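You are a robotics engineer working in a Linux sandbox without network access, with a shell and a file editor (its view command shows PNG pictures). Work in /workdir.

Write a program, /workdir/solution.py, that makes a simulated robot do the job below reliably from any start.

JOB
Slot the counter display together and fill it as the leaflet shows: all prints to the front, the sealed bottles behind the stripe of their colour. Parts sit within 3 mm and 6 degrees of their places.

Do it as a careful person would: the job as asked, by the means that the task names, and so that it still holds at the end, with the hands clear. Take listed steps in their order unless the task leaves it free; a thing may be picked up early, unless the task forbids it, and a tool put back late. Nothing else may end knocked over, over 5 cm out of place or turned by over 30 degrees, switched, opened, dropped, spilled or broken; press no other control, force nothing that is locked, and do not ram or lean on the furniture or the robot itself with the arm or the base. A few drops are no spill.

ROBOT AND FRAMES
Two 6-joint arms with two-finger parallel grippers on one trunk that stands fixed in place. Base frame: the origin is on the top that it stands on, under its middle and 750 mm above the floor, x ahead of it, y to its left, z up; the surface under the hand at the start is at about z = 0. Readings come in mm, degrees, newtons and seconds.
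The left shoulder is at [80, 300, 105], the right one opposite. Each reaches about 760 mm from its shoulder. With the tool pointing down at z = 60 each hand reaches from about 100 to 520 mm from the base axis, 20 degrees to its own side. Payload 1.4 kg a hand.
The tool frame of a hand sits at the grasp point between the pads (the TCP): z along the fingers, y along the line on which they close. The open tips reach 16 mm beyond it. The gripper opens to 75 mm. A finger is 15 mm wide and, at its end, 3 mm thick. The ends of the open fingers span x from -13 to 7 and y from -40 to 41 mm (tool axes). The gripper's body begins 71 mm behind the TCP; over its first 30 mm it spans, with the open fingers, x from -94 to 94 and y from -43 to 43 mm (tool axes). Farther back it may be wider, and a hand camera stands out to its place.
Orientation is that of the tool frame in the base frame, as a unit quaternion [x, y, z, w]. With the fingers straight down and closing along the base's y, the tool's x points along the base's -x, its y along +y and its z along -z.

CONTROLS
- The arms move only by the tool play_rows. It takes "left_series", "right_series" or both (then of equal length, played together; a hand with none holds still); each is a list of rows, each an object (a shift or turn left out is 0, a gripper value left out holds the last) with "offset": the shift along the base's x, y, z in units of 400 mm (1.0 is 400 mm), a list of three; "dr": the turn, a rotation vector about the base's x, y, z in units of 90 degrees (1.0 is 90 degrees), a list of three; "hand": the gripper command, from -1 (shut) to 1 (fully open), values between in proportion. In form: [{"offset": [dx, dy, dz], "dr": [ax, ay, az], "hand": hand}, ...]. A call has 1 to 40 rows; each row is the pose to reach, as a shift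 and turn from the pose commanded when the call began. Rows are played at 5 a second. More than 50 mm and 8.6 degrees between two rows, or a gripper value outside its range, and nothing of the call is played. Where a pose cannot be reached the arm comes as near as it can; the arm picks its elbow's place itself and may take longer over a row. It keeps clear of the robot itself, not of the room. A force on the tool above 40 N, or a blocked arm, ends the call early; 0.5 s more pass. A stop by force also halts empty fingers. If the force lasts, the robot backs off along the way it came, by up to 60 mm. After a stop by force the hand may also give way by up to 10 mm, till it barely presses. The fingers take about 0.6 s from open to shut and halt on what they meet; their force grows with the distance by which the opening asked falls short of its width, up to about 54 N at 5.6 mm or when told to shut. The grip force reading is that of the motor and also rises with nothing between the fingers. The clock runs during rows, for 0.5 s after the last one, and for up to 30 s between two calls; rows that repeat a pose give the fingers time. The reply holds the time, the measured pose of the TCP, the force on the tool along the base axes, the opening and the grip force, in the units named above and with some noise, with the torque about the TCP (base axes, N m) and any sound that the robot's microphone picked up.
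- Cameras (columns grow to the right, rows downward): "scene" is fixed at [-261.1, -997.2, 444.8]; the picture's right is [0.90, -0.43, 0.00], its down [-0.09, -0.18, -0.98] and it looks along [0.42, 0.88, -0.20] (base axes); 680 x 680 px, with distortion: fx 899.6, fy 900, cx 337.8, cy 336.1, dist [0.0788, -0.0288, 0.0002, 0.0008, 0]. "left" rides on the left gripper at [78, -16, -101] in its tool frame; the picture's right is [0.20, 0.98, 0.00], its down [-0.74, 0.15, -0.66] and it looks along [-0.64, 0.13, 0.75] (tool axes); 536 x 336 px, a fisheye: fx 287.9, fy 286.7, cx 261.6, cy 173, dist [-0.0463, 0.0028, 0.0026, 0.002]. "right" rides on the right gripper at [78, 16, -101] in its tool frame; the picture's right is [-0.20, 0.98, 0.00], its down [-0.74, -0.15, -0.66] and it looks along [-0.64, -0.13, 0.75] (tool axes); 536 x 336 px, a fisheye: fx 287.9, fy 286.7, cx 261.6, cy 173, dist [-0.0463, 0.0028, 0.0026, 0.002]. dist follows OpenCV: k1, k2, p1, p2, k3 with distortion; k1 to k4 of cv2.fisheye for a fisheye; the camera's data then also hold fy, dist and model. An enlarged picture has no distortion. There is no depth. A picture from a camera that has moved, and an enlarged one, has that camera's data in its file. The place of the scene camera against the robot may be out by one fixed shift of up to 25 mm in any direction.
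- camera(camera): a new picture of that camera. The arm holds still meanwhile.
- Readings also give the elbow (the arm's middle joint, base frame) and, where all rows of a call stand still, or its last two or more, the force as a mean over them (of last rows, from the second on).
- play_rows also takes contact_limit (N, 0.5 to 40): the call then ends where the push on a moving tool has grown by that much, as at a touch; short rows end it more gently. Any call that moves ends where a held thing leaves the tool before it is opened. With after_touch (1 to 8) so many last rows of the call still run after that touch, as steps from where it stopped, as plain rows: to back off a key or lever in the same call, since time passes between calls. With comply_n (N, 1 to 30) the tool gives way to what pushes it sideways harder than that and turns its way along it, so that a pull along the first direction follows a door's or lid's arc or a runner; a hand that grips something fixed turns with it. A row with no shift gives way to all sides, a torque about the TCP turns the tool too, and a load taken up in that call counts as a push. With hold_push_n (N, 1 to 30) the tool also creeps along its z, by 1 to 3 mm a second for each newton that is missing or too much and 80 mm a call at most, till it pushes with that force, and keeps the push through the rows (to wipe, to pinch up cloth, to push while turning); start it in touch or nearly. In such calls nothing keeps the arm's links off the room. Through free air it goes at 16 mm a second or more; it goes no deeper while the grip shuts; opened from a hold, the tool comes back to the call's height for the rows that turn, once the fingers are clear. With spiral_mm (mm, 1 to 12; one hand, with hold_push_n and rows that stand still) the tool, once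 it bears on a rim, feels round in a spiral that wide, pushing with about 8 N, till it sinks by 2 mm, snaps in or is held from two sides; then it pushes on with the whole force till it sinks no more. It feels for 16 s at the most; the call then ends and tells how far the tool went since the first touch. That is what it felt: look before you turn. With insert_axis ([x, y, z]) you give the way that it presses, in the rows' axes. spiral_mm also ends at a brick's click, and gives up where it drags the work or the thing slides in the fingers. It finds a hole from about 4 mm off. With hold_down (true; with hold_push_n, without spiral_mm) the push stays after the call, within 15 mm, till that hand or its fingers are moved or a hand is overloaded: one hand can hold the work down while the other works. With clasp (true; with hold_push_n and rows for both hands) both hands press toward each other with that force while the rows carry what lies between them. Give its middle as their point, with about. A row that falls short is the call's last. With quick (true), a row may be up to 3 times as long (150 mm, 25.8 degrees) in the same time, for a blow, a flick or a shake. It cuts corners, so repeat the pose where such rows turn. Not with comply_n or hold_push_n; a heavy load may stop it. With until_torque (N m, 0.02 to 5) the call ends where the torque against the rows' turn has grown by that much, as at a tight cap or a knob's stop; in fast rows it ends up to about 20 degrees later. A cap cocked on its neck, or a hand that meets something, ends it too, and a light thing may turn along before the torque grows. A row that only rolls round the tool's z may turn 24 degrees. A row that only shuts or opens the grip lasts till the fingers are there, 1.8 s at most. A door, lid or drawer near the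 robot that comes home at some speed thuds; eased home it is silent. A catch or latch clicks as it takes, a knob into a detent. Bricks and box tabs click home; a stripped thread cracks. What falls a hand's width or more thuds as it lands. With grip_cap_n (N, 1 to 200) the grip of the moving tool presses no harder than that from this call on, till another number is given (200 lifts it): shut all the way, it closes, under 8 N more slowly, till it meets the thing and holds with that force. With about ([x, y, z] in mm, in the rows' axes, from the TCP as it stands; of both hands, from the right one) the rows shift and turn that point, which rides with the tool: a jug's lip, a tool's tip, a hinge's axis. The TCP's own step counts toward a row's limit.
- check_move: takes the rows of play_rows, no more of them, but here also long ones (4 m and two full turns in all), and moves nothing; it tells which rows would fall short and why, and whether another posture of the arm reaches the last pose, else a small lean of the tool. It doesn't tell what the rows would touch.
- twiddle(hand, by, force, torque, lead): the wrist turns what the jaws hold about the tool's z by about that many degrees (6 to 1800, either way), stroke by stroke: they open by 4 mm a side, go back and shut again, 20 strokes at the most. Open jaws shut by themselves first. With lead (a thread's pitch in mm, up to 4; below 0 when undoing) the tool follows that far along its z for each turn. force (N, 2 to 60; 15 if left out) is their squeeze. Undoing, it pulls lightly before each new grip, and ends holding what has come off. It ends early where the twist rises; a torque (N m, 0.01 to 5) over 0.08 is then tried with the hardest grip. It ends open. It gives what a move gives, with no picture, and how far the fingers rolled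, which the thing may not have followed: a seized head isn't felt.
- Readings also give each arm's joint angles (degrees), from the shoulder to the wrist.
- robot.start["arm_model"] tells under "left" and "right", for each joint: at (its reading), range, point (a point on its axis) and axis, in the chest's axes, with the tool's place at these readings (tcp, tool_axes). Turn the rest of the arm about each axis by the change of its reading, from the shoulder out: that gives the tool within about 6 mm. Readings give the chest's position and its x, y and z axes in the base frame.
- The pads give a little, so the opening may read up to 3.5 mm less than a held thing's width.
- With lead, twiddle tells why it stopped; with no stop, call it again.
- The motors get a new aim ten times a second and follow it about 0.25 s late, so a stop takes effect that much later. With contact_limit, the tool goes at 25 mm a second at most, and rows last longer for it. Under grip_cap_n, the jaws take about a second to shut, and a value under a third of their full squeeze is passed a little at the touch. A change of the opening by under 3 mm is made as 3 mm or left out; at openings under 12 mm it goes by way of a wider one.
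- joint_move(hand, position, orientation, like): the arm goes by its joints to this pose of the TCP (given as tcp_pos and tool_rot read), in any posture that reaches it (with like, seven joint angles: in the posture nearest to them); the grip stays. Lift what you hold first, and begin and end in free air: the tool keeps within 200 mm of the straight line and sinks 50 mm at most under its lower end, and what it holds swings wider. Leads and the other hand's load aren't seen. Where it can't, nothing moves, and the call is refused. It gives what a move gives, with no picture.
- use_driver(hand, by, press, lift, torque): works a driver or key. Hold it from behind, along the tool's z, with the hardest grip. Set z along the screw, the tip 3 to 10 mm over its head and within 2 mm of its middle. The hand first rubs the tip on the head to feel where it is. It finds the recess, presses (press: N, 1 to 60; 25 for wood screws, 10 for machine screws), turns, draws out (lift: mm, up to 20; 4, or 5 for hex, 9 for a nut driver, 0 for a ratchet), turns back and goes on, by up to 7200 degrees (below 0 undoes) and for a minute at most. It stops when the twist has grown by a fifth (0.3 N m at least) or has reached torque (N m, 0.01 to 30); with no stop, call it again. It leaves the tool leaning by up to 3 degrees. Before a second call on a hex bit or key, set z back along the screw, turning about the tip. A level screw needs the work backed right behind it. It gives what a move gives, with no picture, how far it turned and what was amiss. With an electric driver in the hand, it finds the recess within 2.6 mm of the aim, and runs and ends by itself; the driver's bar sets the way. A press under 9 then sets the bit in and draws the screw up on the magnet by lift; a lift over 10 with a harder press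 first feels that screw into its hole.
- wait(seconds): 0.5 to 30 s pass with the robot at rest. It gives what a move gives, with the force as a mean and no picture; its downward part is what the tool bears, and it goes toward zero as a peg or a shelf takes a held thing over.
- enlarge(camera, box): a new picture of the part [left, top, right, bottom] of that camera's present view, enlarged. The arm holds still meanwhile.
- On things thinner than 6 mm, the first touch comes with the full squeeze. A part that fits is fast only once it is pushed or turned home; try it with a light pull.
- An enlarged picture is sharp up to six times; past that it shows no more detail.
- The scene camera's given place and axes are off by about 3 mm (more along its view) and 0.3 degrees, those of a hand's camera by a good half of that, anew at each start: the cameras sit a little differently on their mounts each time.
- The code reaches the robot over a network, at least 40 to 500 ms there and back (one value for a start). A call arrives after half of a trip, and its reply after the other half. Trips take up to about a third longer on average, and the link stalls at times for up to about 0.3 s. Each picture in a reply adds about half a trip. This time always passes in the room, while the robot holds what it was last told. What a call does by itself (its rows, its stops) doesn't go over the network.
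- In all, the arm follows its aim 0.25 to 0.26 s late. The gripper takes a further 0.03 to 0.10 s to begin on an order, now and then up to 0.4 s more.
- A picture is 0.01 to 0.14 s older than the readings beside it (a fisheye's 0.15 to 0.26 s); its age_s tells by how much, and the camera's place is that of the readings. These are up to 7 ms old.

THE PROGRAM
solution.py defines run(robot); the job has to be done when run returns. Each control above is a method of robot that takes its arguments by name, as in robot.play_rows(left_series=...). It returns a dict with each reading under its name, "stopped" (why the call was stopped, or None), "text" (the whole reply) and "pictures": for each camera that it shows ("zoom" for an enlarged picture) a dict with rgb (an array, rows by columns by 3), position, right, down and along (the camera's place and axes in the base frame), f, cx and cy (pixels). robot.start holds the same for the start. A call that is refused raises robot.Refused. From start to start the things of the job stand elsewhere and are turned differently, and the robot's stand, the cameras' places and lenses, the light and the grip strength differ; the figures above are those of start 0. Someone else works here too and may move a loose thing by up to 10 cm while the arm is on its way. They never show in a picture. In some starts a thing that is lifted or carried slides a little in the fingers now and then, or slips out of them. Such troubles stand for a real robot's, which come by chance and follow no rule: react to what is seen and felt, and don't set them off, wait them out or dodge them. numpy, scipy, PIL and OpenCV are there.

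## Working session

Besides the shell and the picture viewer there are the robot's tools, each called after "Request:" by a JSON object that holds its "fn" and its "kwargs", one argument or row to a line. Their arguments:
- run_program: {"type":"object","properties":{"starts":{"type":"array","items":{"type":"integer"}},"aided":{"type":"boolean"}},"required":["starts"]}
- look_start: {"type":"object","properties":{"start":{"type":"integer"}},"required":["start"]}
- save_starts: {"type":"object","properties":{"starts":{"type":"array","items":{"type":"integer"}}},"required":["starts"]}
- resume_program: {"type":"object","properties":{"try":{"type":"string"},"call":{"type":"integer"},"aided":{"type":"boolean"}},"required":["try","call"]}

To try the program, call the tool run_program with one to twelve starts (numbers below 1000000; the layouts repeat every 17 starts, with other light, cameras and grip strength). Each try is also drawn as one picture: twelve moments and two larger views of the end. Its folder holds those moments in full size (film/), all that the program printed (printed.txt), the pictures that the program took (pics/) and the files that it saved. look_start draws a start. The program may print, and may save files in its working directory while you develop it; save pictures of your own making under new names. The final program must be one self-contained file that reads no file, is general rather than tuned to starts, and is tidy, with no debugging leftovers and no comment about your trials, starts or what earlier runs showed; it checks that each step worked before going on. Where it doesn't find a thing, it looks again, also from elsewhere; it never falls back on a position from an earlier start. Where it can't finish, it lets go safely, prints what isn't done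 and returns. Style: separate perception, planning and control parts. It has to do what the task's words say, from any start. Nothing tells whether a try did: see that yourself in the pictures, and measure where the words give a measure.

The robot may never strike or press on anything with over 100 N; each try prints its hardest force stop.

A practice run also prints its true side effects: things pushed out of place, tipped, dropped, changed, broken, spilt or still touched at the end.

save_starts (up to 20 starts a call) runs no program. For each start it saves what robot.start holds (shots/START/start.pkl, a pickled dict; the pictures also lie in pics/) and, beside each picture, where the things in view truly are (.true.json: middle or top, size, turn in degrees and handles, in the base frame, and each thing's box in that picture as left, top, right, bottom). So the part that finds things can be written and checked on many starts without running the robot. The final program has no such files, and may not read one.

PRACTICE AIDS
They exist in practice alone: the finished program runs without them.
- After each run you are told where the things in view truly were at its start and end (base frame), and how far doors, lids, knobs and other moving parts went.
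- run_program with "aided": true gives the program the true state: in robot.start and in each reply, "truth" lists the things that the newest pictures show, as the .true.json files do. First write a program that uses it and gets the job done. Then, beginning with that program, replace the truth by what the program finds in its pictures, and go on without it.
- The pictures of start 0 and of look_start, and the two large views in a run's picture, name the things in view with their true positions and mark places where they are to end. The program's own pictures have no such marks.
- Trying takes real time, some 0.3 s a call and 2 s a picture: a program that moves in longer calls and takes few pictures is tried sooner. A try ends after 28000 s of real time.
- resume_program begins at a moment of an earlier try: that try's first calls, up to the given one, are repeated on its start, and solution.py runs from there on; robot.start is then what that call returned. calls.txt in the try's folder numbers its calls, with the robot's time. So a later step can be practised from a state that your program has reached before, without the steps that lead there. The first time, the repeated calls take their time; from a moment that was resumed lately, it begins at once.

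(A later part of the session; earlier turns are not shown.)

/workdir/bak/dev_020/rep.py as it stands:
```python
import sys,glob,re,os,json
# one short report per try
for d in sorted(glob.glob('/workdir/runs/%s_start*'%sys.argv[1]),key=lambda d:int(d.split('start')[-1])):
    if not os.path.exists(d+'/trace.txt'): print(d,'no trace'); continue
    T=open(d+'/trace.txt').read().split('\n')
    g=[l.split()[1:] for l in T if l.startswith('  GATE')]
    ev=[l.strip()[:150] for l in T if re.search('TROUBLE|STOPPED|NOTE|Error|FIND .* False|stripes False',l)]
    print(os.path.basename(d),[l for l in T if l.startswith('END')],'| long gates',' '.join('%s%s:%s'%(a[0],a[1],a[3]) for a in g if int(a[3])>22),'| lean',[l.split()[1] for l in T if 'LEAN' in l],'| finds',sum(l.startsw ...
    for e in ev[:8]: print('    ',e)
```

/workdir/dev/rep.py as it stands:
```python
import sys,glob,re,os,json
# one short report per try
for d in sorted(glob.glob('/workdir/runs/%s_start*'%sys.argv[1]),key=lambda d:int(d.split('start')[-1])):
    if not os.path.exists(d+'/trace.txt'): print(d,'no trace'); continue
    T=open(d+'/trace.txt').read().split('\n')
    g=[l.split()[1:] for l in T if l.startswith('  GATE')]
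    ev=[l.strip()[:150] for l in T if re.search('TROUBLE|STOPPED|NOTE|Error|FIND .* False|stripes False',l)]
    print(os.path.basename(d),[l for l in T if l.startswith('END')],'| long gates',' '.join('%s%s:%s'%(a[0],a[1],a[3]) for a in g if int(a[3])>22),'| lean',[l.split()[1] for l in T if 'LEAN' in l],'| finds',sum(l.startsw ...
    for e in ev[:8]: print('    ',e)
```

Request:
{"fn": "run_program", "kwargs": {
  "starts": [34,35,36,37,38,39,40,41,42,43,44,45],
  "aided": true
}}

```text
start 34: the program ran to its end; ended at 908 s after 595 calls; force stops 0; side effects: none; picture: runs/026_start34/film.png
truly, at the start (base frame, mm): price ticket middle [234.0, 40.0, 24.0], turned -90.0 degrees; short divider middle [266.0, 40.0, 33.0], turned -90.0 degrees; short divider middle [300.0, 40.0, 33.0], turned -90.0 degrees; long divider middle [335.0, 40.0, 33.0], turned -90.0 degrees; striped front board middle [369.0, 40.0, 34.0], turned -90.0 degrees; sloped side board middle [403.0, 40.0, 51.0], turned -90.0 degrees; sloped side board middle [437.0, 40.0, 51.0], turned -90.0 degrees; tall sign board middle [474.0, 40.0, 101.0], turned -90.0 degrees; sealed lemon spray middle [402.0, 499.0, 64.0], turned 8.0 degrees; sealed mint spray middle [271.0, 480.0, 64.0], turned 58.0 degrees; sealed rose spray middle [346.0, 425.0, 64.0], turned 108.0 degrees; sealed lemon spray middle [281.0, 415.0, 64.0], turned 158.0 degrees; sealed mint spray middle [411.0, 434.0, 64.0], turned -152.0 degrees; sealed rose spray middle [337.0, 490.0, 64.0], turned -102.0 degrees; dust cap middle [395.0, -248.0, 112.0], turned 40.0 degrees; black spray button middle [395.0, -248.0, 113.0], slid to -0.0 (shut 0.0, open 6.0)
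truly, at the end (base frame, mm): price ticket middle [223.0, 241.0, 28.0], turned -90.0 degrees; short divider middle [293.0, 218.0, 37.0], turned 0.0 degrees; short divider middle [293.0, 263.0, 37.0], turned 0.0 degrees; long divider middle [293.0, 241.0, 37.0], turned -90.0 degrees; striped front board middle [248.0, 240.0, 38.0], turned -90.0 degrees; sloped side board middle [293.0, 308.0, 55.0], turned 0.0 degrees; sloped side board middle [293.0, 172.0, 55.0], turned 0.0 degrees; tall sign board middle [338.0, 240.0, 105.0], turned -90.0 degrees; sealed lemon spray middle [273.0, 286.0, 80.0], turned -1.0 degrees; sealed mint spray middle [315.0, 240.0, 80.0], turned -1.0 degrees; sealed rose spray middle [314.0, 197.0, 80.0], turned -45.0 degrees; sealed lemon spray middle [316.0, 287.0, 80.0], turned 179.0 degrees; sealed mint spray middle [272.0, 240.0, 80.0], turned 180.0 degrees; sealed rose spray middle [271.0, 195.0, 80.0], turned 180.0 degrees; dust cap middle [395.0, -248.0, 112.0], turned 40.0 degrees; black spray button middle [395.0, -248.0, 113.0], slid to -0.0 (shut 0.0, open 6.0)
truly, parts that move: black spray button slides from 0 (shut) to 6 (open) mm: -0 at the start, -0 to -0 on the way, -0 at the end; white spray button slides from 0 (shut) to 6 (open) mm: -0 at the start, -0 to -0 on the way, -0 at the end
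The display is put together and filled.

start 35: the program ran to its end; ended at 821 s after 514 calls; force stops 0; side effects: none; picture: runs/026_start35/film.png
truly, at the start (base frame, mm): price ticket middle [234.0, 40.0, 24.0], turned -90.0 degrees; short divider middle [266.0, 40.0, 33.0], turned -90.0 degrees; short divider middle [300.0, 40.0, 33.0], turned -90.0 degrees; long divider middle [335.0, 40.0, 33.0], turned -90.0 degrees; striped front board middle [369.0, 40.0, 34.0], turned -90.0 degrees; sloped side board middle [403.0, 40.0, 51.0], turned -90.0 degrees; sloped side board middle [437.0, 40.0, 51.0], turned -90.0 degrees; tall sign board middle [474.0, 40.0, 101.0], turned -90.0 degrees; sealed lemon spray middle [413.0, 478.0, 64.0], turned -5.0 degrees; sealed mint spray middle [282.0, 489.0, 64.0], turned 45.0 degrees; sealed rose spray middle [396.0, 405.0, 64.0], turned 89.0 degrees; sealed lemon spray middle [322.0, 411.0, 64.0], turned -25.0 degrees; sealed mint spray middle [411.0, 326.0, 60.0], turned 114.0 degrees; sealed rose spray middle [348.0, 483.0, 64.0], turned -115.0 degrees; dust cap middle [395.0, -248.0, 112.0], turned 40.0 degrees; black spray button middle [395.0, -248.0, 113.0], slid to -0.0 (shut 0.0, open 6.0)
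truly, at the end (base frame, mm): price ticket middle [221.0, 240.0, 28.0], turned -90.0 degrees; short divider middle [293.0, 217.0, 37.0], turned -1.0 degrees; short divider middle [293.0, 263.0, 37.0], turned 0.0 degrees; long divider middle [294.0, 240.0, 37.0], turned -90.0 degrees; striped front board middle [248.0, 240.0, 38.0], turned -90.0 degrees; sloped side board middle [293.0, 309.0, 55.0], turned 0.0 degrees; sloped side board middle [294.0, 172.0, 55.0], turned 0.0 degrees; tall sign board middle [340.0, 240.0, 105.0], turned -90.0 degrees; sealed lemon spray middle [273.0, 285.0, 80.0], turned -1.0 degrees; sealed mint spray middle [316.0, 238.0, 80.0], turned -1.0 degrees; sealed rose spray middle [316.0, 195.0, 80.0], turned 0.0 degrees; sealed lemon spray middle [316.0, 286.0, 80.0], turned -2.0 degrees; sealed mint spray middle [271.0, 240.0, 80.0], turned 179.0 degrees; sealed rose spray middle [272.0, 195.0, 80.0], turned -180.0 degrees; dust cap middle [395.0, -248.0, 112.0], turned 40.0 degrees; black spray button middle [395.0, -248.0, 113.0], slid to -0.0 (shut 0.0, open 6.0)
truly, parts that move: black spray button slides from 0 (shut) to 6 (open) mm: -0 at the start, -0 to -0 on the way, -0 at the end; white spray button slides from 0 (shut) to 6 (open) mm: -0 at the start, -0 to -0 on the way, -0 at the end; pink spray button slides from 0 (shut) to 6 (open) mm: -0 at the start, -0 to -0 on the way, -0 at the end
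The display is put together and filled.

start 36: the program ran to its end; ended at 850 s after 508 calls; force stops 0; side effects: none; picture: runs/026_start36/film.png
truly, at the start (base frame, mm): price ticket middle [234.0, 90.0, 24.0], turned -90.0 degrees; short divider middle [266.0, 90.0, 33.0], turned -90.0 degrees; short divider middle [300.0, 90.0, 33.0], turned -90.0 degrees; long divider middle [335.0, 90.0, 33.0], turned -90.0 degrees; striped front board middle [369.0, 90.0, 34.0], turned -90.0 degrees; sloped side board middle [403.0, 90.0, 51.0], turned -90.0 degrees; sloped side board middle [437.0, 90.0, 51.0], turned -90.0 degrees; tall sign board middle [474.0, 90.0, 101.0], turned -90.0 degrees; sealed lemon spray middle [355.0, 531.0, 64.0], turned 8.0 degrees; sealed mint spray middle [225.0, 512.0, 64.0], turned 58.0 degrees; sealed rose spray middle [300.0, 457.0, 64.0], turned 108.0 degrees; sealed lemon spray middle [234.0, 447.0, 64.0], turned 158.0 degrees; sealed mint spray middle [459.0, 425.0, 60.0], turned 144.0 degrees; sealed rose spray middle [290.0, 522.0, 64.0], turned -102.0 degrees; dust cap middle [395.0, -198.0, 112.0], turned 40.0 degrees; black spray button middle [395.0, -198.0, 113.0], slid to -0.0 (shut 0.0, open 6.0)
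truly, at the end (base frame, mm): price ticket middle [222.0, 291.0, 28.0], turned -90.0 degrees; short divider middle [293.0, 267.0, 37.0], turned 0.0 degrees; short divider middle [293.0, 313.0, 37.0], turned -1.0 degrees; long divider middle [293.0, 290.0, 37.0], turned -90.0 degrees; striped front board middle [247.0, 290.0, 38.0], turned -90.0 degrees; sloped side board middle [294.0, 359.0, 55.0], turned 0.0 degrees; sloped side board middle [293.0, 222.0, 55.0], turned 0.0 degrees; tall sign board middle [340.0, 290.0, 105.0], turned -90.0 degrees; sealed lemon spray middle [314.0, 333.0, 80.0], turned -1.0 degrees; sealed mint spray middle [272.0, 290.0, 80.0], turned 0.0 degrees; sealed rose spray middle [272.0, 245.0, 80.0], turned 1.0 degrees; sealed lemon spray middle [272.0, 335.0, 80.0], turned 180.0 degrees; sealed mint spray middle [315.0, 290.0, 80.0], turned 179.0 degrees; sealed rose spray middle [316.0, 245.0, 80.0], turned -179.0 degrees; dust cap middle [395.0, -198.0, 112.0], turned 40.0 degrees; black spray button middle [395.0, -198.0, 113.0], slid to -0.0 (shut 0.0, open 6.0)
truly, parts that move: black spray button slides from 0 (shut) to 6 (open) mm: -0 at the start, -0 to -0 on the way, -0 at the end
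The display is put together and filled.

start 37: the program ran to its end; ended at 1135 s after 553 calls; force stops 0; side effects: none; picture: runs/026_start37/film.png
truly, at the start (base frame, mm): price ticket middle [234.0, 40.0, 24.0], turned -90.0 degrees; short divider middle [266.0, 40.0, 33.0], turned -90.0 degrees; short divider middle [300.0, 40.0, 33.0], turned -90.0 degrees; long divider middle [335.0, 40.0, 33.0], turned -90.0 degrees; striped front board middle [369.0, 40.0, 34.0], turned -90.0 degrees; sloped side board middle [403.0, 40.0, 51.0], turned -90.0 degrees; sloped side board middle [437.0, 40.0, 51.0], turned -90.0 degrees; tall sign board middle [474.0, 40.0, 101.0], turned -90.0 degrees; sealed lemon spray middle [367.0, 481.0, 64.0], turned -2.0 degrees; sealed mint spray middle [235.0, 486.0, 64.0], turned 48.0 degrees; sealed rose spray middle [299.0, 418.0, 64.0], turned 98.0 degrees; sealed lemon spray middle [422.0, 325.0, 60.0], turned 22.0 degrees; sealed mint spray middle [365.0, 415.0, 64.0], turned -162.0 degrees; sealed rose spray middle [301.0, 484.0, 64.0], turned -112.0 degrees; dust cap middle [395.0, -248.0, 112.0], turned 40.0 degrees; black spray button middle [395.0, -248.0, 113.0], slid to -0.0 (shut 0.0, open 6.0)
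truly, at the end (base frame, mm): price ticket middle [223.0, 241.0, 28.0], turned -90.0 degrees; short divider middle [293.0, 217.0, 37.0], turned 0.0 degrees; short divider middle [293.0, 263.0, 37.0], turned 0.0 degrees; long divider middle [293.0, 240.0, 37.0], turned -90.0 degrees; striped front board middle [248.0, 241.0, 38.0], turned -90.0 degrees; sloped side board middle [293.0, 309.0, 55.0], turned 0.0 degrees; sloped side board middle [294.0, 172.0, 55.0], turned 0.0 degrees; tall sign board middle [339.0, 240.0, 105.0], turned -90.0 degrees; sealed lemon spray middle [272.0, 286.0, 80.0], turned 0.0 degrees; sealed mint spray middle [269.0, 240.0, 80.0], turned 0.0 degrees; sealed rose spray middle [273.0, 194.0, 80.0], turned 0.0 degrees; sealed lemon spray middle [316.0, 286.0, 80.0], turned -1.0 degrees; sealed mint spray middle [315.0, 239.0, 80.0], turned -180.0 degrees; sealed rose spray middle [317.0, 194.0, 80.0], turned -179.0 degrees; dust cap middle [395.0, -248.0, 112.0], turned 40.0 degrees; black spray button middle [395.0, -248.0, 113.0], slid to -0.0 (shut 0.0, open 6.0)
truly, parts that move: black spray button slides from 0 (shut) to 6 (open) mm: -0 at the start, -0 to -0 on the way, -0 at the end; white spray button slides from 0 (shut) to 6 (open) mm: -0 at the start, -0 to -0 on the way, -0 at the end
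The display is put together and filled.

start 38: the program ran to its end; ended at 1071 s after 552 calls; force stops 0; side effects: none; picture: runs/026_start38/film.png
truly, at the start (base frame, mm): price ticket middle [234.0, 90.0, 24.0], turned -90.0 degrees; short divider middle [266.0, 90.0, 33.0], turned -90.0 degrees; short divider middle [300.0, 90.0, 33.0], turned -90.0 degrees; long divider middle [335.0, 90.0, 33.0], turned -90.0 degrees; striped front board middle [369.0, 90.0, 34.0], turned -90.0 degrees; sloped side board middle [403.0, 90.0, 51.0], turned -90.0 degrees; sloped side board middle [437.0, 90.0, 51.0], turned -90.0 degrees; tall sign board middle [474.0, 90.0, 101.0], turned -90.0 degrees; sealed lemon spray middle [398.0, 518.0, 64.0], turned 0.0 degrees; sealed mint spray middle [266.0, 518.0, 64.0], turned 50.0 degrees; sealed rose spray middle [382.0, 439.0, 64.0], turned 167.0 degrees; sealed lemon spray middle [266.0, 452.0, 64.0], turned 150.0 degrees; sealed mint spray middle [457.0, 459.0, 60.0], turned 95.0 degrees; sealed rose spray middle [332.0, 518.0, 64.0], turned -110.0 degrees; dust cap middle [395.0, -198.0, 112.0], turned 40.0 degrees; black spray button middle [395.0, -198.0, 113.0], slid to -0.0 (shut 0.0, open 6.0)
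truly, at the end (base frame, mm): price ticket middle [223.0, 291.0, 28.0], turned -90.0 degrees; short divider middle [292.0, 267.0, 37.0], turned 0.0 degrees; short divider middle [292.0, 313.0, 37.0], turned 0.0 degrees; long divider middle [293.0, 290.0, 37.0], turned -90.0 degrees; striped front board middle [248.0, 290.0, 38.0], turned -90.0 degrees; sloped side board middle [293.0, 358.0, 55.0], turned 0.0 degrees; sloped side board middle [294.0, 222.0, 55.0], turned 0.0 degrees; tall sign board middle [338.0, 290.0, 105.0], turned -90.0 degrees; sealed lemon spray middle [272.0, 335.0, 80.0], turned -1.0 degrees; sealed mint spray middle [314.0, 290.0, 80.0], turned -1.0 degrees; sealed rose spray middle [271.0, 244.0, 80.0], turned -180.0 degrees; sealed lemon spray middle [316.0, 334.0, 80.0], turned 179.0 degrees; sealed mint spray middle [270.0, 290.0, 80.0], turned 0.0 degrees; sealed rose spray middle [315.0, 246.0, 80.0], turned -180.0 degrees; dust cap middle [395.0, -198.0, 112.0], turned 40.0 degrees; black spray button middle [395.0, -198.0, 113.0], slid to -0.0 (shut 0.0, open 6.0)
truly, parts that move: black spray button slides from 0 (shut) to 6 (open) mm: -0 at the start, -0 to -0 on the way, -0 at the end
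The display is put together and filled.

start 39: the program ran to its end; ended at 1081 s after 614 calls; force stops 0; side effects: none; picture: runs/026_start39/film.png
truly, at the start (base frame, mm): price ticket middle [234.0, 40.0, 24.0], turned -90.0 degrees; short divider middle [266.0, 40.0, 33.0], turned -90.0 degrees; short divider middle [300.0, 40.0, 33.0], turned -90.0 degrees; long divider middle [335.0, 40.0, 33.0], turned -90.0 degrees; striped front board middle [369.0, 40.0, 34.0], turned -90.0 degrees; sloped side board middle [403.0, 40.0, 51.0], turned -90.0 degrees; sloped side board middle [437.0, 40.0, 51.0], turned -90.0 degrees; tall sign board middle [474.0, 40.0, 101.0], turned -90.0 degrees; sealed lemon spray middle [409.0, 480.0, 64.0], turned 3.0 degrees; sealed mint spray middle [277.0, 473.0, 64.0], turned 53.0 degrees; sealed rose spray middle [448.0, 326.0, 60.0], turned -154.0 degrees; sealed lemon spray middle [281.0, 407.0, 64.0], turned 153.0 degrees; sealed mint spray middle [413.0, 414.0, 64.0], turned -157.0 degrees; sealed rose spray middle [343.0, 477.0, 64.0], turned -107.0 degrees; dust cap middle [395.0, -248.0, 112.0], turned 40.0 degrees; black spray button middle [395.0, -248.0, 113.0], slid to -0.0 (shut 0.0, open 6.0)
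truly, at the end (base frame, mm): price ticket middle [221.0, 240.0, 28.0], turned -90.0 degrees; short divider middle [293.0, 217.0, 37.0], turned 0.0 degrees; short divider middle [293.0, 262.0, 37.0], turned 0.0 degrees; long divider middle [294.0, 240.0, 37.0], turned -90.0 degrees; striped front board middle [248.0, 240.0, 38.0], turned -90.0 degrees; sloped side board middle [293.0, 308.0, 55.0], turned 0.0 degrees; sloped side board middle [294.0, 172.0, 55.0], turned 0.0 degrees; tall sign board middle [339.0, 240.0, 105.0], turned -90.0 degrees; sealed lemon spray middle [273.0, 286.0, 80.0], turned -1.0 degrees; sealed mint spray middle [271.0, 241.0, 80.0], turned 0.0 degrees; sealed rose spray middle [273.0, 196.0, 80.0], turned 180.0 degrees; sealed lemon spray middle [316.0, 284.0, 80.0], turned 179.0 degrees; sealed mint spray middle [315.0, 240.0, 80.0], turned -180.0 degrees; sealed rose spray middle [316.0, 196.0, 80.0], turned -179.0 degrees; dust cap middle [395.0, -248.0, 112.0], turned 40.0 degrees; white spray button middle [472.0, -277.0, 113.0], slid to -0.0 (shut 0.0, open 6.0)
truly, parts that move: black spray button slides from 0 (shut) to 6 (open) mm: -0 at the start, -0 to -0 on the way, -0 at the end; white spray button slides from 0 (shut) to 6 (open) mm: -0 at the start, -0 to -0 on the way, -0 at the end
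The display is put together and filled.

start 40: the program ran to its end; ended at 894 s after 502 calls; force stops 0; side effects: none; picture: runs/026_start40/film.png
truly, at the start (base frame, mm): price ticket middle [234.0, 40.0, 24.0], turned -90.0 degrees; short divider middle [266.0, 40.0, 33.0], turned -90.0 degrees; short divider middle [300.0, 40.0, 33.0], turned -90.0 degrees; long divider middle [335.0, 40.0, 33.0], turned -90.0 degrees; striped front board middle [369.0, 40.0, 34.0], turned -90.0 degrees; sloped side board middle [403.0, 40.0, 51.0], turned -90.0 degrees; sloped side board middle [437.0, 40.0, 51.0], turned -90.0 degrees; tall sign board middle [474.0, 40.0, 101.0], turned -90.0 degrees; sealed lemon spray middle [406.0, 504.0, 64.0], turned 18.0 degrees; sealed mint spray middle [280.0, 464.0, 64.0], turned 68.0 degrees; sealed rose spray middle [363.0, 421.0, 64.0], turned 118.0 degrees; sealed lemon spray middle [300.0, 401.0, 64.0], turned 168.0 degrees; sealed mint spray middle [426.0, 441.0, 64.0], turned -142.0 degrees; sealed rose spray middle [343.0, 484.0, 64.0], turned -92.0 degrees; dust cap middle [395.0, -248.0, 112.0], turned 40.0 degrees; black spray button middle [395.0, -248.0, 113.0], slid to -0.0 (shut 0.0, open 6.0)
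truly, at the end (base frame, mm): price ticket middle [221.0, 241.0, 28.0], turned -90.0 degrees; short divider middle [293.0, 217.0, 37.0], turned 0.0 degrees; short divider middle [293.0, 263.0, 37.0], turned 0.0 degrees; long divider middle [293.0, 240.0, 37.0], turned -90.0 degrees; striped front board middle [248.0, 240.0, 38.0], turned -90.0 degrees; sloped side board middle [294.0, 309.0, 55.0], turned 0.0 degrees; sloped side board middle [293.0, 172.0, 55.0], turned 0.0 degrees; tall sign board middle [339.0, 240.0, 105.0], turned -90.0 degrees; sealed lemon spray middle [271.0, 285.0, 80.0], turned -1.0 degrees; sealed mint spray middle [272.0, 240.0, 80.0], turned 0.0 degrees; sealed rose spray middle [271.0, 195.0, 80.0], turned -180.0 degrees; sealed lemon spray middle [314.0, 285.0, 80.0], turned 179.0 degrees; sealed mint spray middle [316.0, 240.0, 80.0], turned 180.0 degrees; sealed rose spray middle [316.0, 194.0, 80.0], turned 180.0 degrees; dust cap middle [395.0, -248.0, 112.0], turned 40.0 degrees; black spray button middle [395.0, -248.0, 113.0], slid to -0.0 (shut 0.0, open 6.0)
truly, parts that move: black spray button slides from 0 (shut) to 6 (open) mm: -0 at the start, -0 to -0 on the way, -0 at the end; pink spray button slides from 0 (shut) to 6 (open) mm: -0 at the start, -0 to -0 on the way, -0 at the end; white spray button slides from 0 (shut) to 6 (open) mm: -0 at the start, -0 to -0 on the way, -0 at the end
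The display is put together and filled.

start 41: the program ran to its end; ended at 886 s after 521 calls; force stops 0; side effects: none; picture: runs/026_start41/film.png
truly, at the start (base frame, mm): short divider middle [266.0, 40.0, 33.0], turned -90.0 degrees; short divider middle [300.0, 40.0, 33.0], turned -90.0 degrees; long divider middle [335.0, 40.0, 33.0], turned -90.0 degrees; striped front board middle [369.0, 40.0, 34.0], turned -90.0 degrees; sloped side board middle [403.0, 40.0, 51.0], turned -90.0 degrees; sloped side board middle [437.0, 40.0, 51.0], turned -90.0 degrees; tall sign board middle [474.0, 40.0, 101.0], turned -90.0 degrees; sealed lemon spray middle [369.0, 497.0, 64.0], turned 6.0 degrees; sealed mint spray middle [238.0, 484.0, 64.0], turned 56.0 degrees; sealed rose spray middle [441.0, 331.0, 60.0], turned 147.0 degrees; sealed lemon spray middle [276.0, 409.0, 64.0], turned 37.0 degrees; sealed mint spray middle [376.0, 432.0, 64.0], turned -154.0 degrees; sealed rose spray middle [303.0, 490.0, 64.0], turned -104.0 degrees; dust cap middle [395.0, -248.0, 112.0], turned 40.0 degrees; black spray button middle [395.0, -248.0, 113.0], slid to -0.0 (shut 0.0, open 6.0); sprayer middle [395.0, -248.0, 56.0], turned 40.0 degrees
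truly, at the end (base frame, mm): price ticket middle [223.0, 239.0, 28.0], turned -90.0 degrees; short divider middle [292.0, 217.0, 37.0], turned 0.0 degrees; short divider middle [292.0, 262.0, 37.0], turned 0.0 degrees; long divider middle [293.0, 240.0, 37.0], turned -90.0 degrees; striped front board middle [247.0, 240.0, 38.0], turned -90.0 degrees; sloped side board middle [294.0, 308.0, 55.0], turned 0.0 degrees; sloped side board middle [293.0, 172.0, 55.0], turned 0.0 degrees; tall sign board middle [338.0, 240.0, 105.0], turned -90.0 degrees; sealed lemon spray middle [272.0, 284.0, 80.0], turned -1.0 degrees; sealed mint spray middle [270.0, 239.0, 80.0], turned 0.0 degrees; sealed rose spray middle [271.0, 196.0, 80.0], turned 180.0 degrees; sealed lemon spray middle [314.0, 285.0, 80.0], turned 0.0 degrees; sealed mint spray middle [315.0, 240.0, 80.0], turned 180.0 degrees; sealed rose spray middle [316.0, 195.0, 80.0], turned -180.0 degrees; dust cap middle [395.0, -248.0, 112.0], turned 40.0 degrees; sprayer middle [395.0, -248.0, 56.0], turned 40.0 degrees
truly, parts that move: black spray button slides from 0 (shut) to 6 (open) mm: -0 at the start, -0 to -0 on the way, -0 at the end; pink spray button slides from 0 (shut) to 6 (open) mm: -0 at the start, -0 to -0 on the way, -0 at the end; white spray button slides from 0 (shut) to 6 (open) mm: -0 at the start, -0 to -0 on the way, -0 at the end
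The display is put together and filled.

start 42: the program ran to its end; ended at 1064 s after 511 calls; force stops 0; side effects: none; picture: runs/026_start42/film.png
truly, at the start (base frame, mm): price ticket middle [234.0, 40.0, 24.0], turned -90.0 degrees; short divider middle [266.0, 40.0, 33.0], turned -90.0 degrees; short divider middle [300.0, 40.0, 33.0], turned -90.0 degrees; long divider middle [335.0, 40.0, 33.0], turned -90.0 degrees; striped front board middle [369.0, 40.0, 34.0], turned -90.0 degrees; sloped side board middle [403.0, 40.0, 51.0], turned -90.0 degrees; sloped side board middle [437.0, 40.0, 51.0], turned -90.0 degrees; tall sign board middle [474.0, 40.0, 101.0], turned -90.0 degrees; sealed lemon spray middle [372.0, 463.0, 64.0], turned 0.0 degrees; sealed mint spray middle [240.0, 462.0, 64.0], turned 50.0 degrees; sealed rose spray middle [306.0, 397.0, 64.0], turned 100.0 degrees; sealed lemon spray middle [240.0, 396.0, 64.0], turned 150.0 degrees; sealed mint spray middle [461.0, 337.0, 60.0], turned 129.0 degrees; sealed rose spray middle [306.0, 463.0, 64.0], turned -110.0 degrees; dust cap middle [395.0, -248.0, 112.0], turned 40.0 degrees; black spray button middle [395.0, -248.0, 113.0], slid to -0.0 (shut 0.0, open 6.0)
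truly, at the end (base frame, mm): price ticket middle [221.0, 240.0, 28.0], turned -90.0 degrees; short divider middle [293.0, 217.0, 37.0], turned 0.0 degrees; short divider middle [293.0, 262.0, 37.0], turned 0.0 degrees; long divider middle [293.0, 240.0, 37.0], turned -90.0 degrees; striped front board middle [248.0, 239.0, 38.0], turned -90.0 degrees; sloped side board middle [294.0, 308.0, 55.0], turned 0.0 degrees; sloped side board middle [293.0, 172.0, 55.0], turned 0.0 degrees; tall sign board middle [339.0, 240.0, 105.0], turned -90.0 degrees; sealed lemon spray middle [272.0, 285.0, 80.0], turned 0.0 degrees; sealed mint spray middle [271.0, 240.0, 80.0], turned 0.0 degrees; sealed rose spray middle [316.0, 194.0, 80.0], turned 180.0 degrees; sealed lemon spray middle [316.0, 285.0, 80.0], turned 179.0 degrees; sealed mint spray middle [316.0, 239.0, 80.0], turned 178.0 degrees; sealed rose spray middle [271.0, 195.0, 80.0], turned -179.0 degrees; display base middle [283.0, 240.0, 26.0], turned -90.0 degrees; spray bottle middle [472.0, -277.0, 48.0], turned -70.0 degrees
truly, parts that move: black spray button slides from 0 (shut) to 6 (open) mm: -0 at the start, -0 to -0 on the way, -0 at the end; white spray button slides from 0 (shut) to 6 (open) mm: -0 at the start, -0 to -0 on the way, -0 at the end
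The display is put together and filled.

start 43: the program ran to its end; ended at 856 s after 564 calls; force stops 0; side effects: none; picture: runs/026_start43/film.png
truly, at the start (base frame, mm): price ticket middle [231.0, 38.0, 24.0], turned -90.0 degrees; short divider middle [263.0, 38.0, 33.0], turned -90.0 degrees; short divider middle [297.0, 38.0, 33.0], turned -90.0 degrees; long divider middle [332.0, 38.0, 33.0], turned -90.0 degrees; striped front board middle [366.0, 39.0, 34.0], turned -90.0 degrees; sloped side board middle [400.0, 39.0, 51.0], turned -90.0 degrees; sloped side board middle [434.0, 39.0, 51.0], turned -90.0 degrees; tall sign board middle [471.0, 39.0, 101.0], turned -90.0 degrees; sealed lemon spray middle [398.0, 468.0, 64.0], turned 0.0 degrees; sealed mint spray middle [266.0, 468.0, 64.0], turned 50.0 degrees; sealed rose spray middle [332.0, 402.0, 64.0], turned 100.0 degrees; sealed lemon spray middle [266.0, 402.0, 64.0], turned 150.0 degrees; sealed mint spray middle [457.0, 447.0, 60.0], turned 84.0 degrees; sealed rose spray middle [332.0, 468.0, 64.0], turned -110.0 degrees; dust cap middle [395.0, -248.0, 112.0], turned 40.0 degrees; black spray button middle [395.0, -248.0, 113.0], slid to -0.0 (shut 0.0, open 6.0)
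truly, at the end (base frame, mm): price ticket middle [223.0, 240.0, 28.0], turned -90.0 degrees; short divider middle [293.0, 217.0, 37.0], turned 0.0 degrees; short divider middle [293.0, 262.0, 37.0], turned 0.0 degrees; long divider middle [294.0, 240.0, 37.0], turned -90.0 degrees; striped front board middle [247.0, 240.0, 38.0], turned -90.0 degrees; sloped side board middle [294.0, 308.0, 55.0], turned 0.0 degrees; sloped side board middle [293.0, 172.0, 55.0], turned 0.0 degrees; tall sign board middle [338.0, 240.0, 105.0], turned -90.0 degrees; sealed lemon spray middle [271.0, 285.0, 80.0], turned -1.0 degrees; sealed mint spray middle [271.0, 240.0, 80.0], turned 0.0 degrees; sealed rose spray middle [317.0, 195.0, 80.0], turned -180.0 degrees; sealed lemon spray middle [317.0, 284.0, 80.0], turned 179.0 degrees; sealed mint spray middle [317.0, 240.0, 80.0], turned 0.0 degrees; sealed rose spray middle [272.0, 195.0, 80.0], turned -180.0 degrees; dust cap middle [395.0, -248.0, 112.0], turned 40.0 degrees; black spray button middle [395.0, -248.0, 113.0], slid to -0.0 (shut 0.0, open 6.0)
truly, parts that move: black spray button slides from 0 (shut) to 6 (open) mm: -0 at the start, -0 to -0 on the way, -0 at the end
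The display is put together and filled.

start 44: the program ran to its end; ended at 820 s after 523 calls; force stops 0; side effects: none; picture: runs/026_start44/film.png
truly, at the start (base frame, mm): price ticket middle [234.0, 40.0, 24.0], turned -90.0 degrees; short divider middle [266.0, 40.0, 33.0], turned -90.0 degrees; short divider middle [300.0, 40.0, 33.0], turned -90.0 degrees; long divider middle [335.0, 40.0, 33.0], turned -90.0 degrees; striped front board middle [369.0, 40.0, 34.0], turned -90.0 degrees; sloped side board middle [403.0, 40.0, 51.0], turned -90.0 degrees; sloped side board middle [437.0, 40.0, 51.0], turned -90.0 degrees; tall sign board middle [474.0, 40.0, 101.0], turned -90.0 degrees; sealed lemon spray middle [379.0, 480.0, 64.0], turned -6.0 degrees; sealed mint spray middle [247.0, 493.0, 64.0], turned 44.0 degrees; sealed rose spray middle [378.0, 406.0, 64.0], turned 156.0 degrees; sealed lemon spray middle [255.0, 421.0, 64.0], turned -140.0 degrees; sealed mint spray middle [461.0, 327.0, 60.0], turned -147.0 degrees; sealed rose spray middle [313.0, 487.0, 64.0], turned -116.0 degrees; dust cap middle [395.0, -248.0, 112.0], turned 40.0 degrees; black spray button middle [395.0, -248.0, 113.0], slid to -0.0 (shut 0.0, open 6.0)
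truly, at the end (base frame, mm): price ticket middle [221.0, 239.0, 28.0], turned -90.0 degrees; short divider middle [293.0, 217.0, 37.0], turned -1.0 degrees; short divider middle [293.0, 263.0, 37.0], turned -1.0 degrees; long divider middle [294.0, 240.0, 37.0], turned -90.0 degrees; striped front board middle [248.0, 240.0, 38.0], turned -90.0 degrees; sloped side board middle [293.0, 308.0, 55.0], turned 0.0 degrees; sloped side board middle [294.0, 172.0, 55.0], turned 0.0 degrees; tall sign board middle [340.0, 240.0, 105.0], turned -90.0 degrees; sealed lemon spray middle [273.0, 285.0, 80.0], turned 0.0 degrees; sealed mint spray middle [271.0, 240.0, 80.0], turned 0.0 degrees; sealed rose spray middle [316.0, 196.0, 80.0], turned -180.0 degrees; sealed lemon spray middle [316.0, 286.0, 80.0], turned 179.0 degrees; sealed mint spray middle [316.0, 239.0, 80.0], turned 179.0 degrees; sealed rose spray middle [271.0, 196.0, 80.0], turned -180.0 degrees; dust cap middle [395.0, -248.0, 112.0], turned 40.0 degrees; black spray button middle [395.0, -248.0, 113.0], slid to -0.0 (shut 0.0, open 6.0)
truly, parts that move: black spray button slides from 0 (shut) to 6 (open) mm: -0 at the start, -0 to -0 on the way, -0 at the end
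The display is put together and filled.

start 45: the program ran to its end; ended at 811 s after 457 calls; force stops 0; side effects: none; picture: runs/026_start45/film.png
truly, at the start (base frame, mm): price ticket middle [234.0, 40.0, 24.0], turned -90.0 degrees; short divider middle [266.0, 40.0, 33.0], turned -90.0 degrees; short divider middle [300.0, 40.0, 33.0], turned -90.0 degrees; long divider middle [335.0, 40.0, 33.0], turned -90.0 degrees; striped front board middle [369.0, 40.0, 34.0], turned -90.0 degrees; sloped side board middle [403.0, 40.0, 51.0], turned -90.0 degrees; sloped side board middle [437.0, 40.0, 51.0], turned -90.0 degrees; tall sign board middle [474.0, 40.0, 101.0], turned -90.0 degrees; sealed lemon spray middle [416.0, 473.0, 64.0], turned -4.0 degrees; sealed mint spray middle [284.0, 481.0, 64.0], turned 46.0 degrees; sealed rose spray middle [345.0, 411.0, 64.0], turned 96.0 degrees; sealed lemon spray middle [280.0, 416.0, 64.0], turned 146.0 degrees; sealed mint spray middle [411.0, 407.0, 64.0], turned -164.0 degrees; sealed rose spray middle [350.0, 477.0, 64.0], turned -114.0 degrees; dust cap middle [395.0, -248.0, 112.0], turned 40.0 degrees; black spray button middle [395.0, -248.0, 113.0], slid to -0.0 (shut 0.0, open 6.0)
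truly, at the end (base frame, mm): price ticket middle [234.0, 40.0, 24.0], turned -90.0 degrees; short divider middle [294.0, 217.0, 37.0], turned 1.0 degrees; short divider middle [294.0, 262.0, 37.0], turned 0.0 degrees; long divider middle [293.0, 240.0, 37.0], turned -90.0 degrees; striped front board middle [248.0, 240.0, 38.0], turned -90.0 degrees; sloped side board middle [293.0, 308.0, 55.0], turned 0.0 degrees; sloped side board middle [293.0, 172.0, 55.0], turned 0.0 degrees; tall sign board middle [467.0, 40.0, 100.0], turned -90.0 degrees; sealed lemon spray middle [416.0, 473.0, 64.0], turned -4.0 degrees; sealed mint spray middle [351.0, 432.0, 24.0], turned 52.0 degrees; sealed rose spray middle [272.0, 195.0, 80.0], turned 0.0 degrees; sealed lemon spray middle [317.0, 285.0, 80.0], turned 179.0 degrees; sealed mint spray middle [317.0, 240.0, 80.0], turned 180.0 degrees; sealed rose spray middle [317.0, 195.0, 80.0], turned -179.0 degrees; dust cap middle [395.0, -248.0, 112.0], turned 40.0 degrees; black spray button middle [395.0, -248.0, 113.0], slid to -0.0 (shut 0.0, open 6.0)
truly, parts that move: black spray button slides from 0 (shut) to 6 (open) mm: -0 at the start, -0 to -0 on the way, -0 at the end
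Could not fill the front middle cell: no mint bottle is found.
Not done: fill the front middle cell; fill the front left cell; fit the sign; fit the price ticket; stand the price ticket upright
```

```bash
cd /workdir && cp -r src bak/src_026 && ls && wc -l src/*.py && python3 dev/rep.py 026 2>&1 | head -150
```

```text
__pycache__
bak
build.sh
dev
mont.py
pics
runs
shots
solution.py
src
start0
v
  179 src/1_geom.py
  188 src/2_things.py
   68 src/3_view.py
  188 src/4_edges.py
   77 src/4b_bottles.py
  203 src/5_scene.py
  113 src/6a_kin.py
   96 src/6b_plans.py
  182 src/7_arm.py
  374 src/8_job.py
 1668 total
026_start34 ['END call 595 t 908.0 cpu 302.091318106'] | long gates  | lean ['9.0', '9.5', '-3.5'] | finds 1
026_start35 ['END call 514 t 820.5 cpu 240.238815049'] | long gates  | lean ['9.0', '-7.0', '3.5'] | finds 2
026_start36 ['END call 508 t 849.6 cpu 234.144515693'] | long gates  | lean ['9.5', '-2.0'] | finds 1
026_start37 ['END call 553 t 1134.4 cpu 288.195328376'] | long gates  | lean ['9.5', '-11.0', '-12.0', '8.5', '-4.5'] | finds 1
     FIND near base False [294.5 238.5   0.    0.    0.    3.3]
026_start38 ['END call 552 t 1070.4 cpu 332.30648563'] | long gates  | lean ['9.5', '8.0', '7.5', '-5.5', '8.5', '8.5', '-8.0', '-5.0'] | finds 1
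     TROUBLE 549 Trouble('it leans')
026_start39 ['END call 614 t 1081.3 cpu 394.430656705'] | long gates sign44:41 sign37:27 | lean ['8.5', '-6.5', '3.5'] | finds 1
026_start40 ['END call 502 t 893.7 cpu 288.108702864'] | long gates sign44:35 | lean ['9.5', '-9.0', '3.0'] | finds 1
026_start41 ['END call 521 t 886.1 cpu 263.70386227'] | long gates  | lean ['9.0', '8.5', '9.0', '-4.5'] | finds 1
026_start42 ['END call 511 t 1064.0 cpu 256.145144629'] | long gates  | lean ['8.5', '-7.5', '3.0'] | finds 1
026_start43 ['END call 564 t 855.6 cpu 275.549106356'] | long gates  | lean ['9.0', '-7.0', '8.5', '-4.5'] | finds 1
026_start44 ['END call 523 t 819.9 cpu 277.343510343'] | long gates sign44:23 | lean ['8.5', '-7.5', '4.0'] | finds 1
026_start45 ['END call 457 t 810.6 cpu 158.458640248'] | long gates  | lean [] | finds 9
     FIND near base False [294.  236.5   0.    0.    0.    0.7]
     STOPPED 391 stopped in row 4 (left hand): the held thing left the tool; the commanded pose is now the measured one time_s: 688.1
     TROUBLE 391 Slipped('it slipped out of the fingers')
     TROUBLE 421 Trouble('no mint bottle is found')
     TROUBLE 449 Trouble('no mint bottle is found')
```

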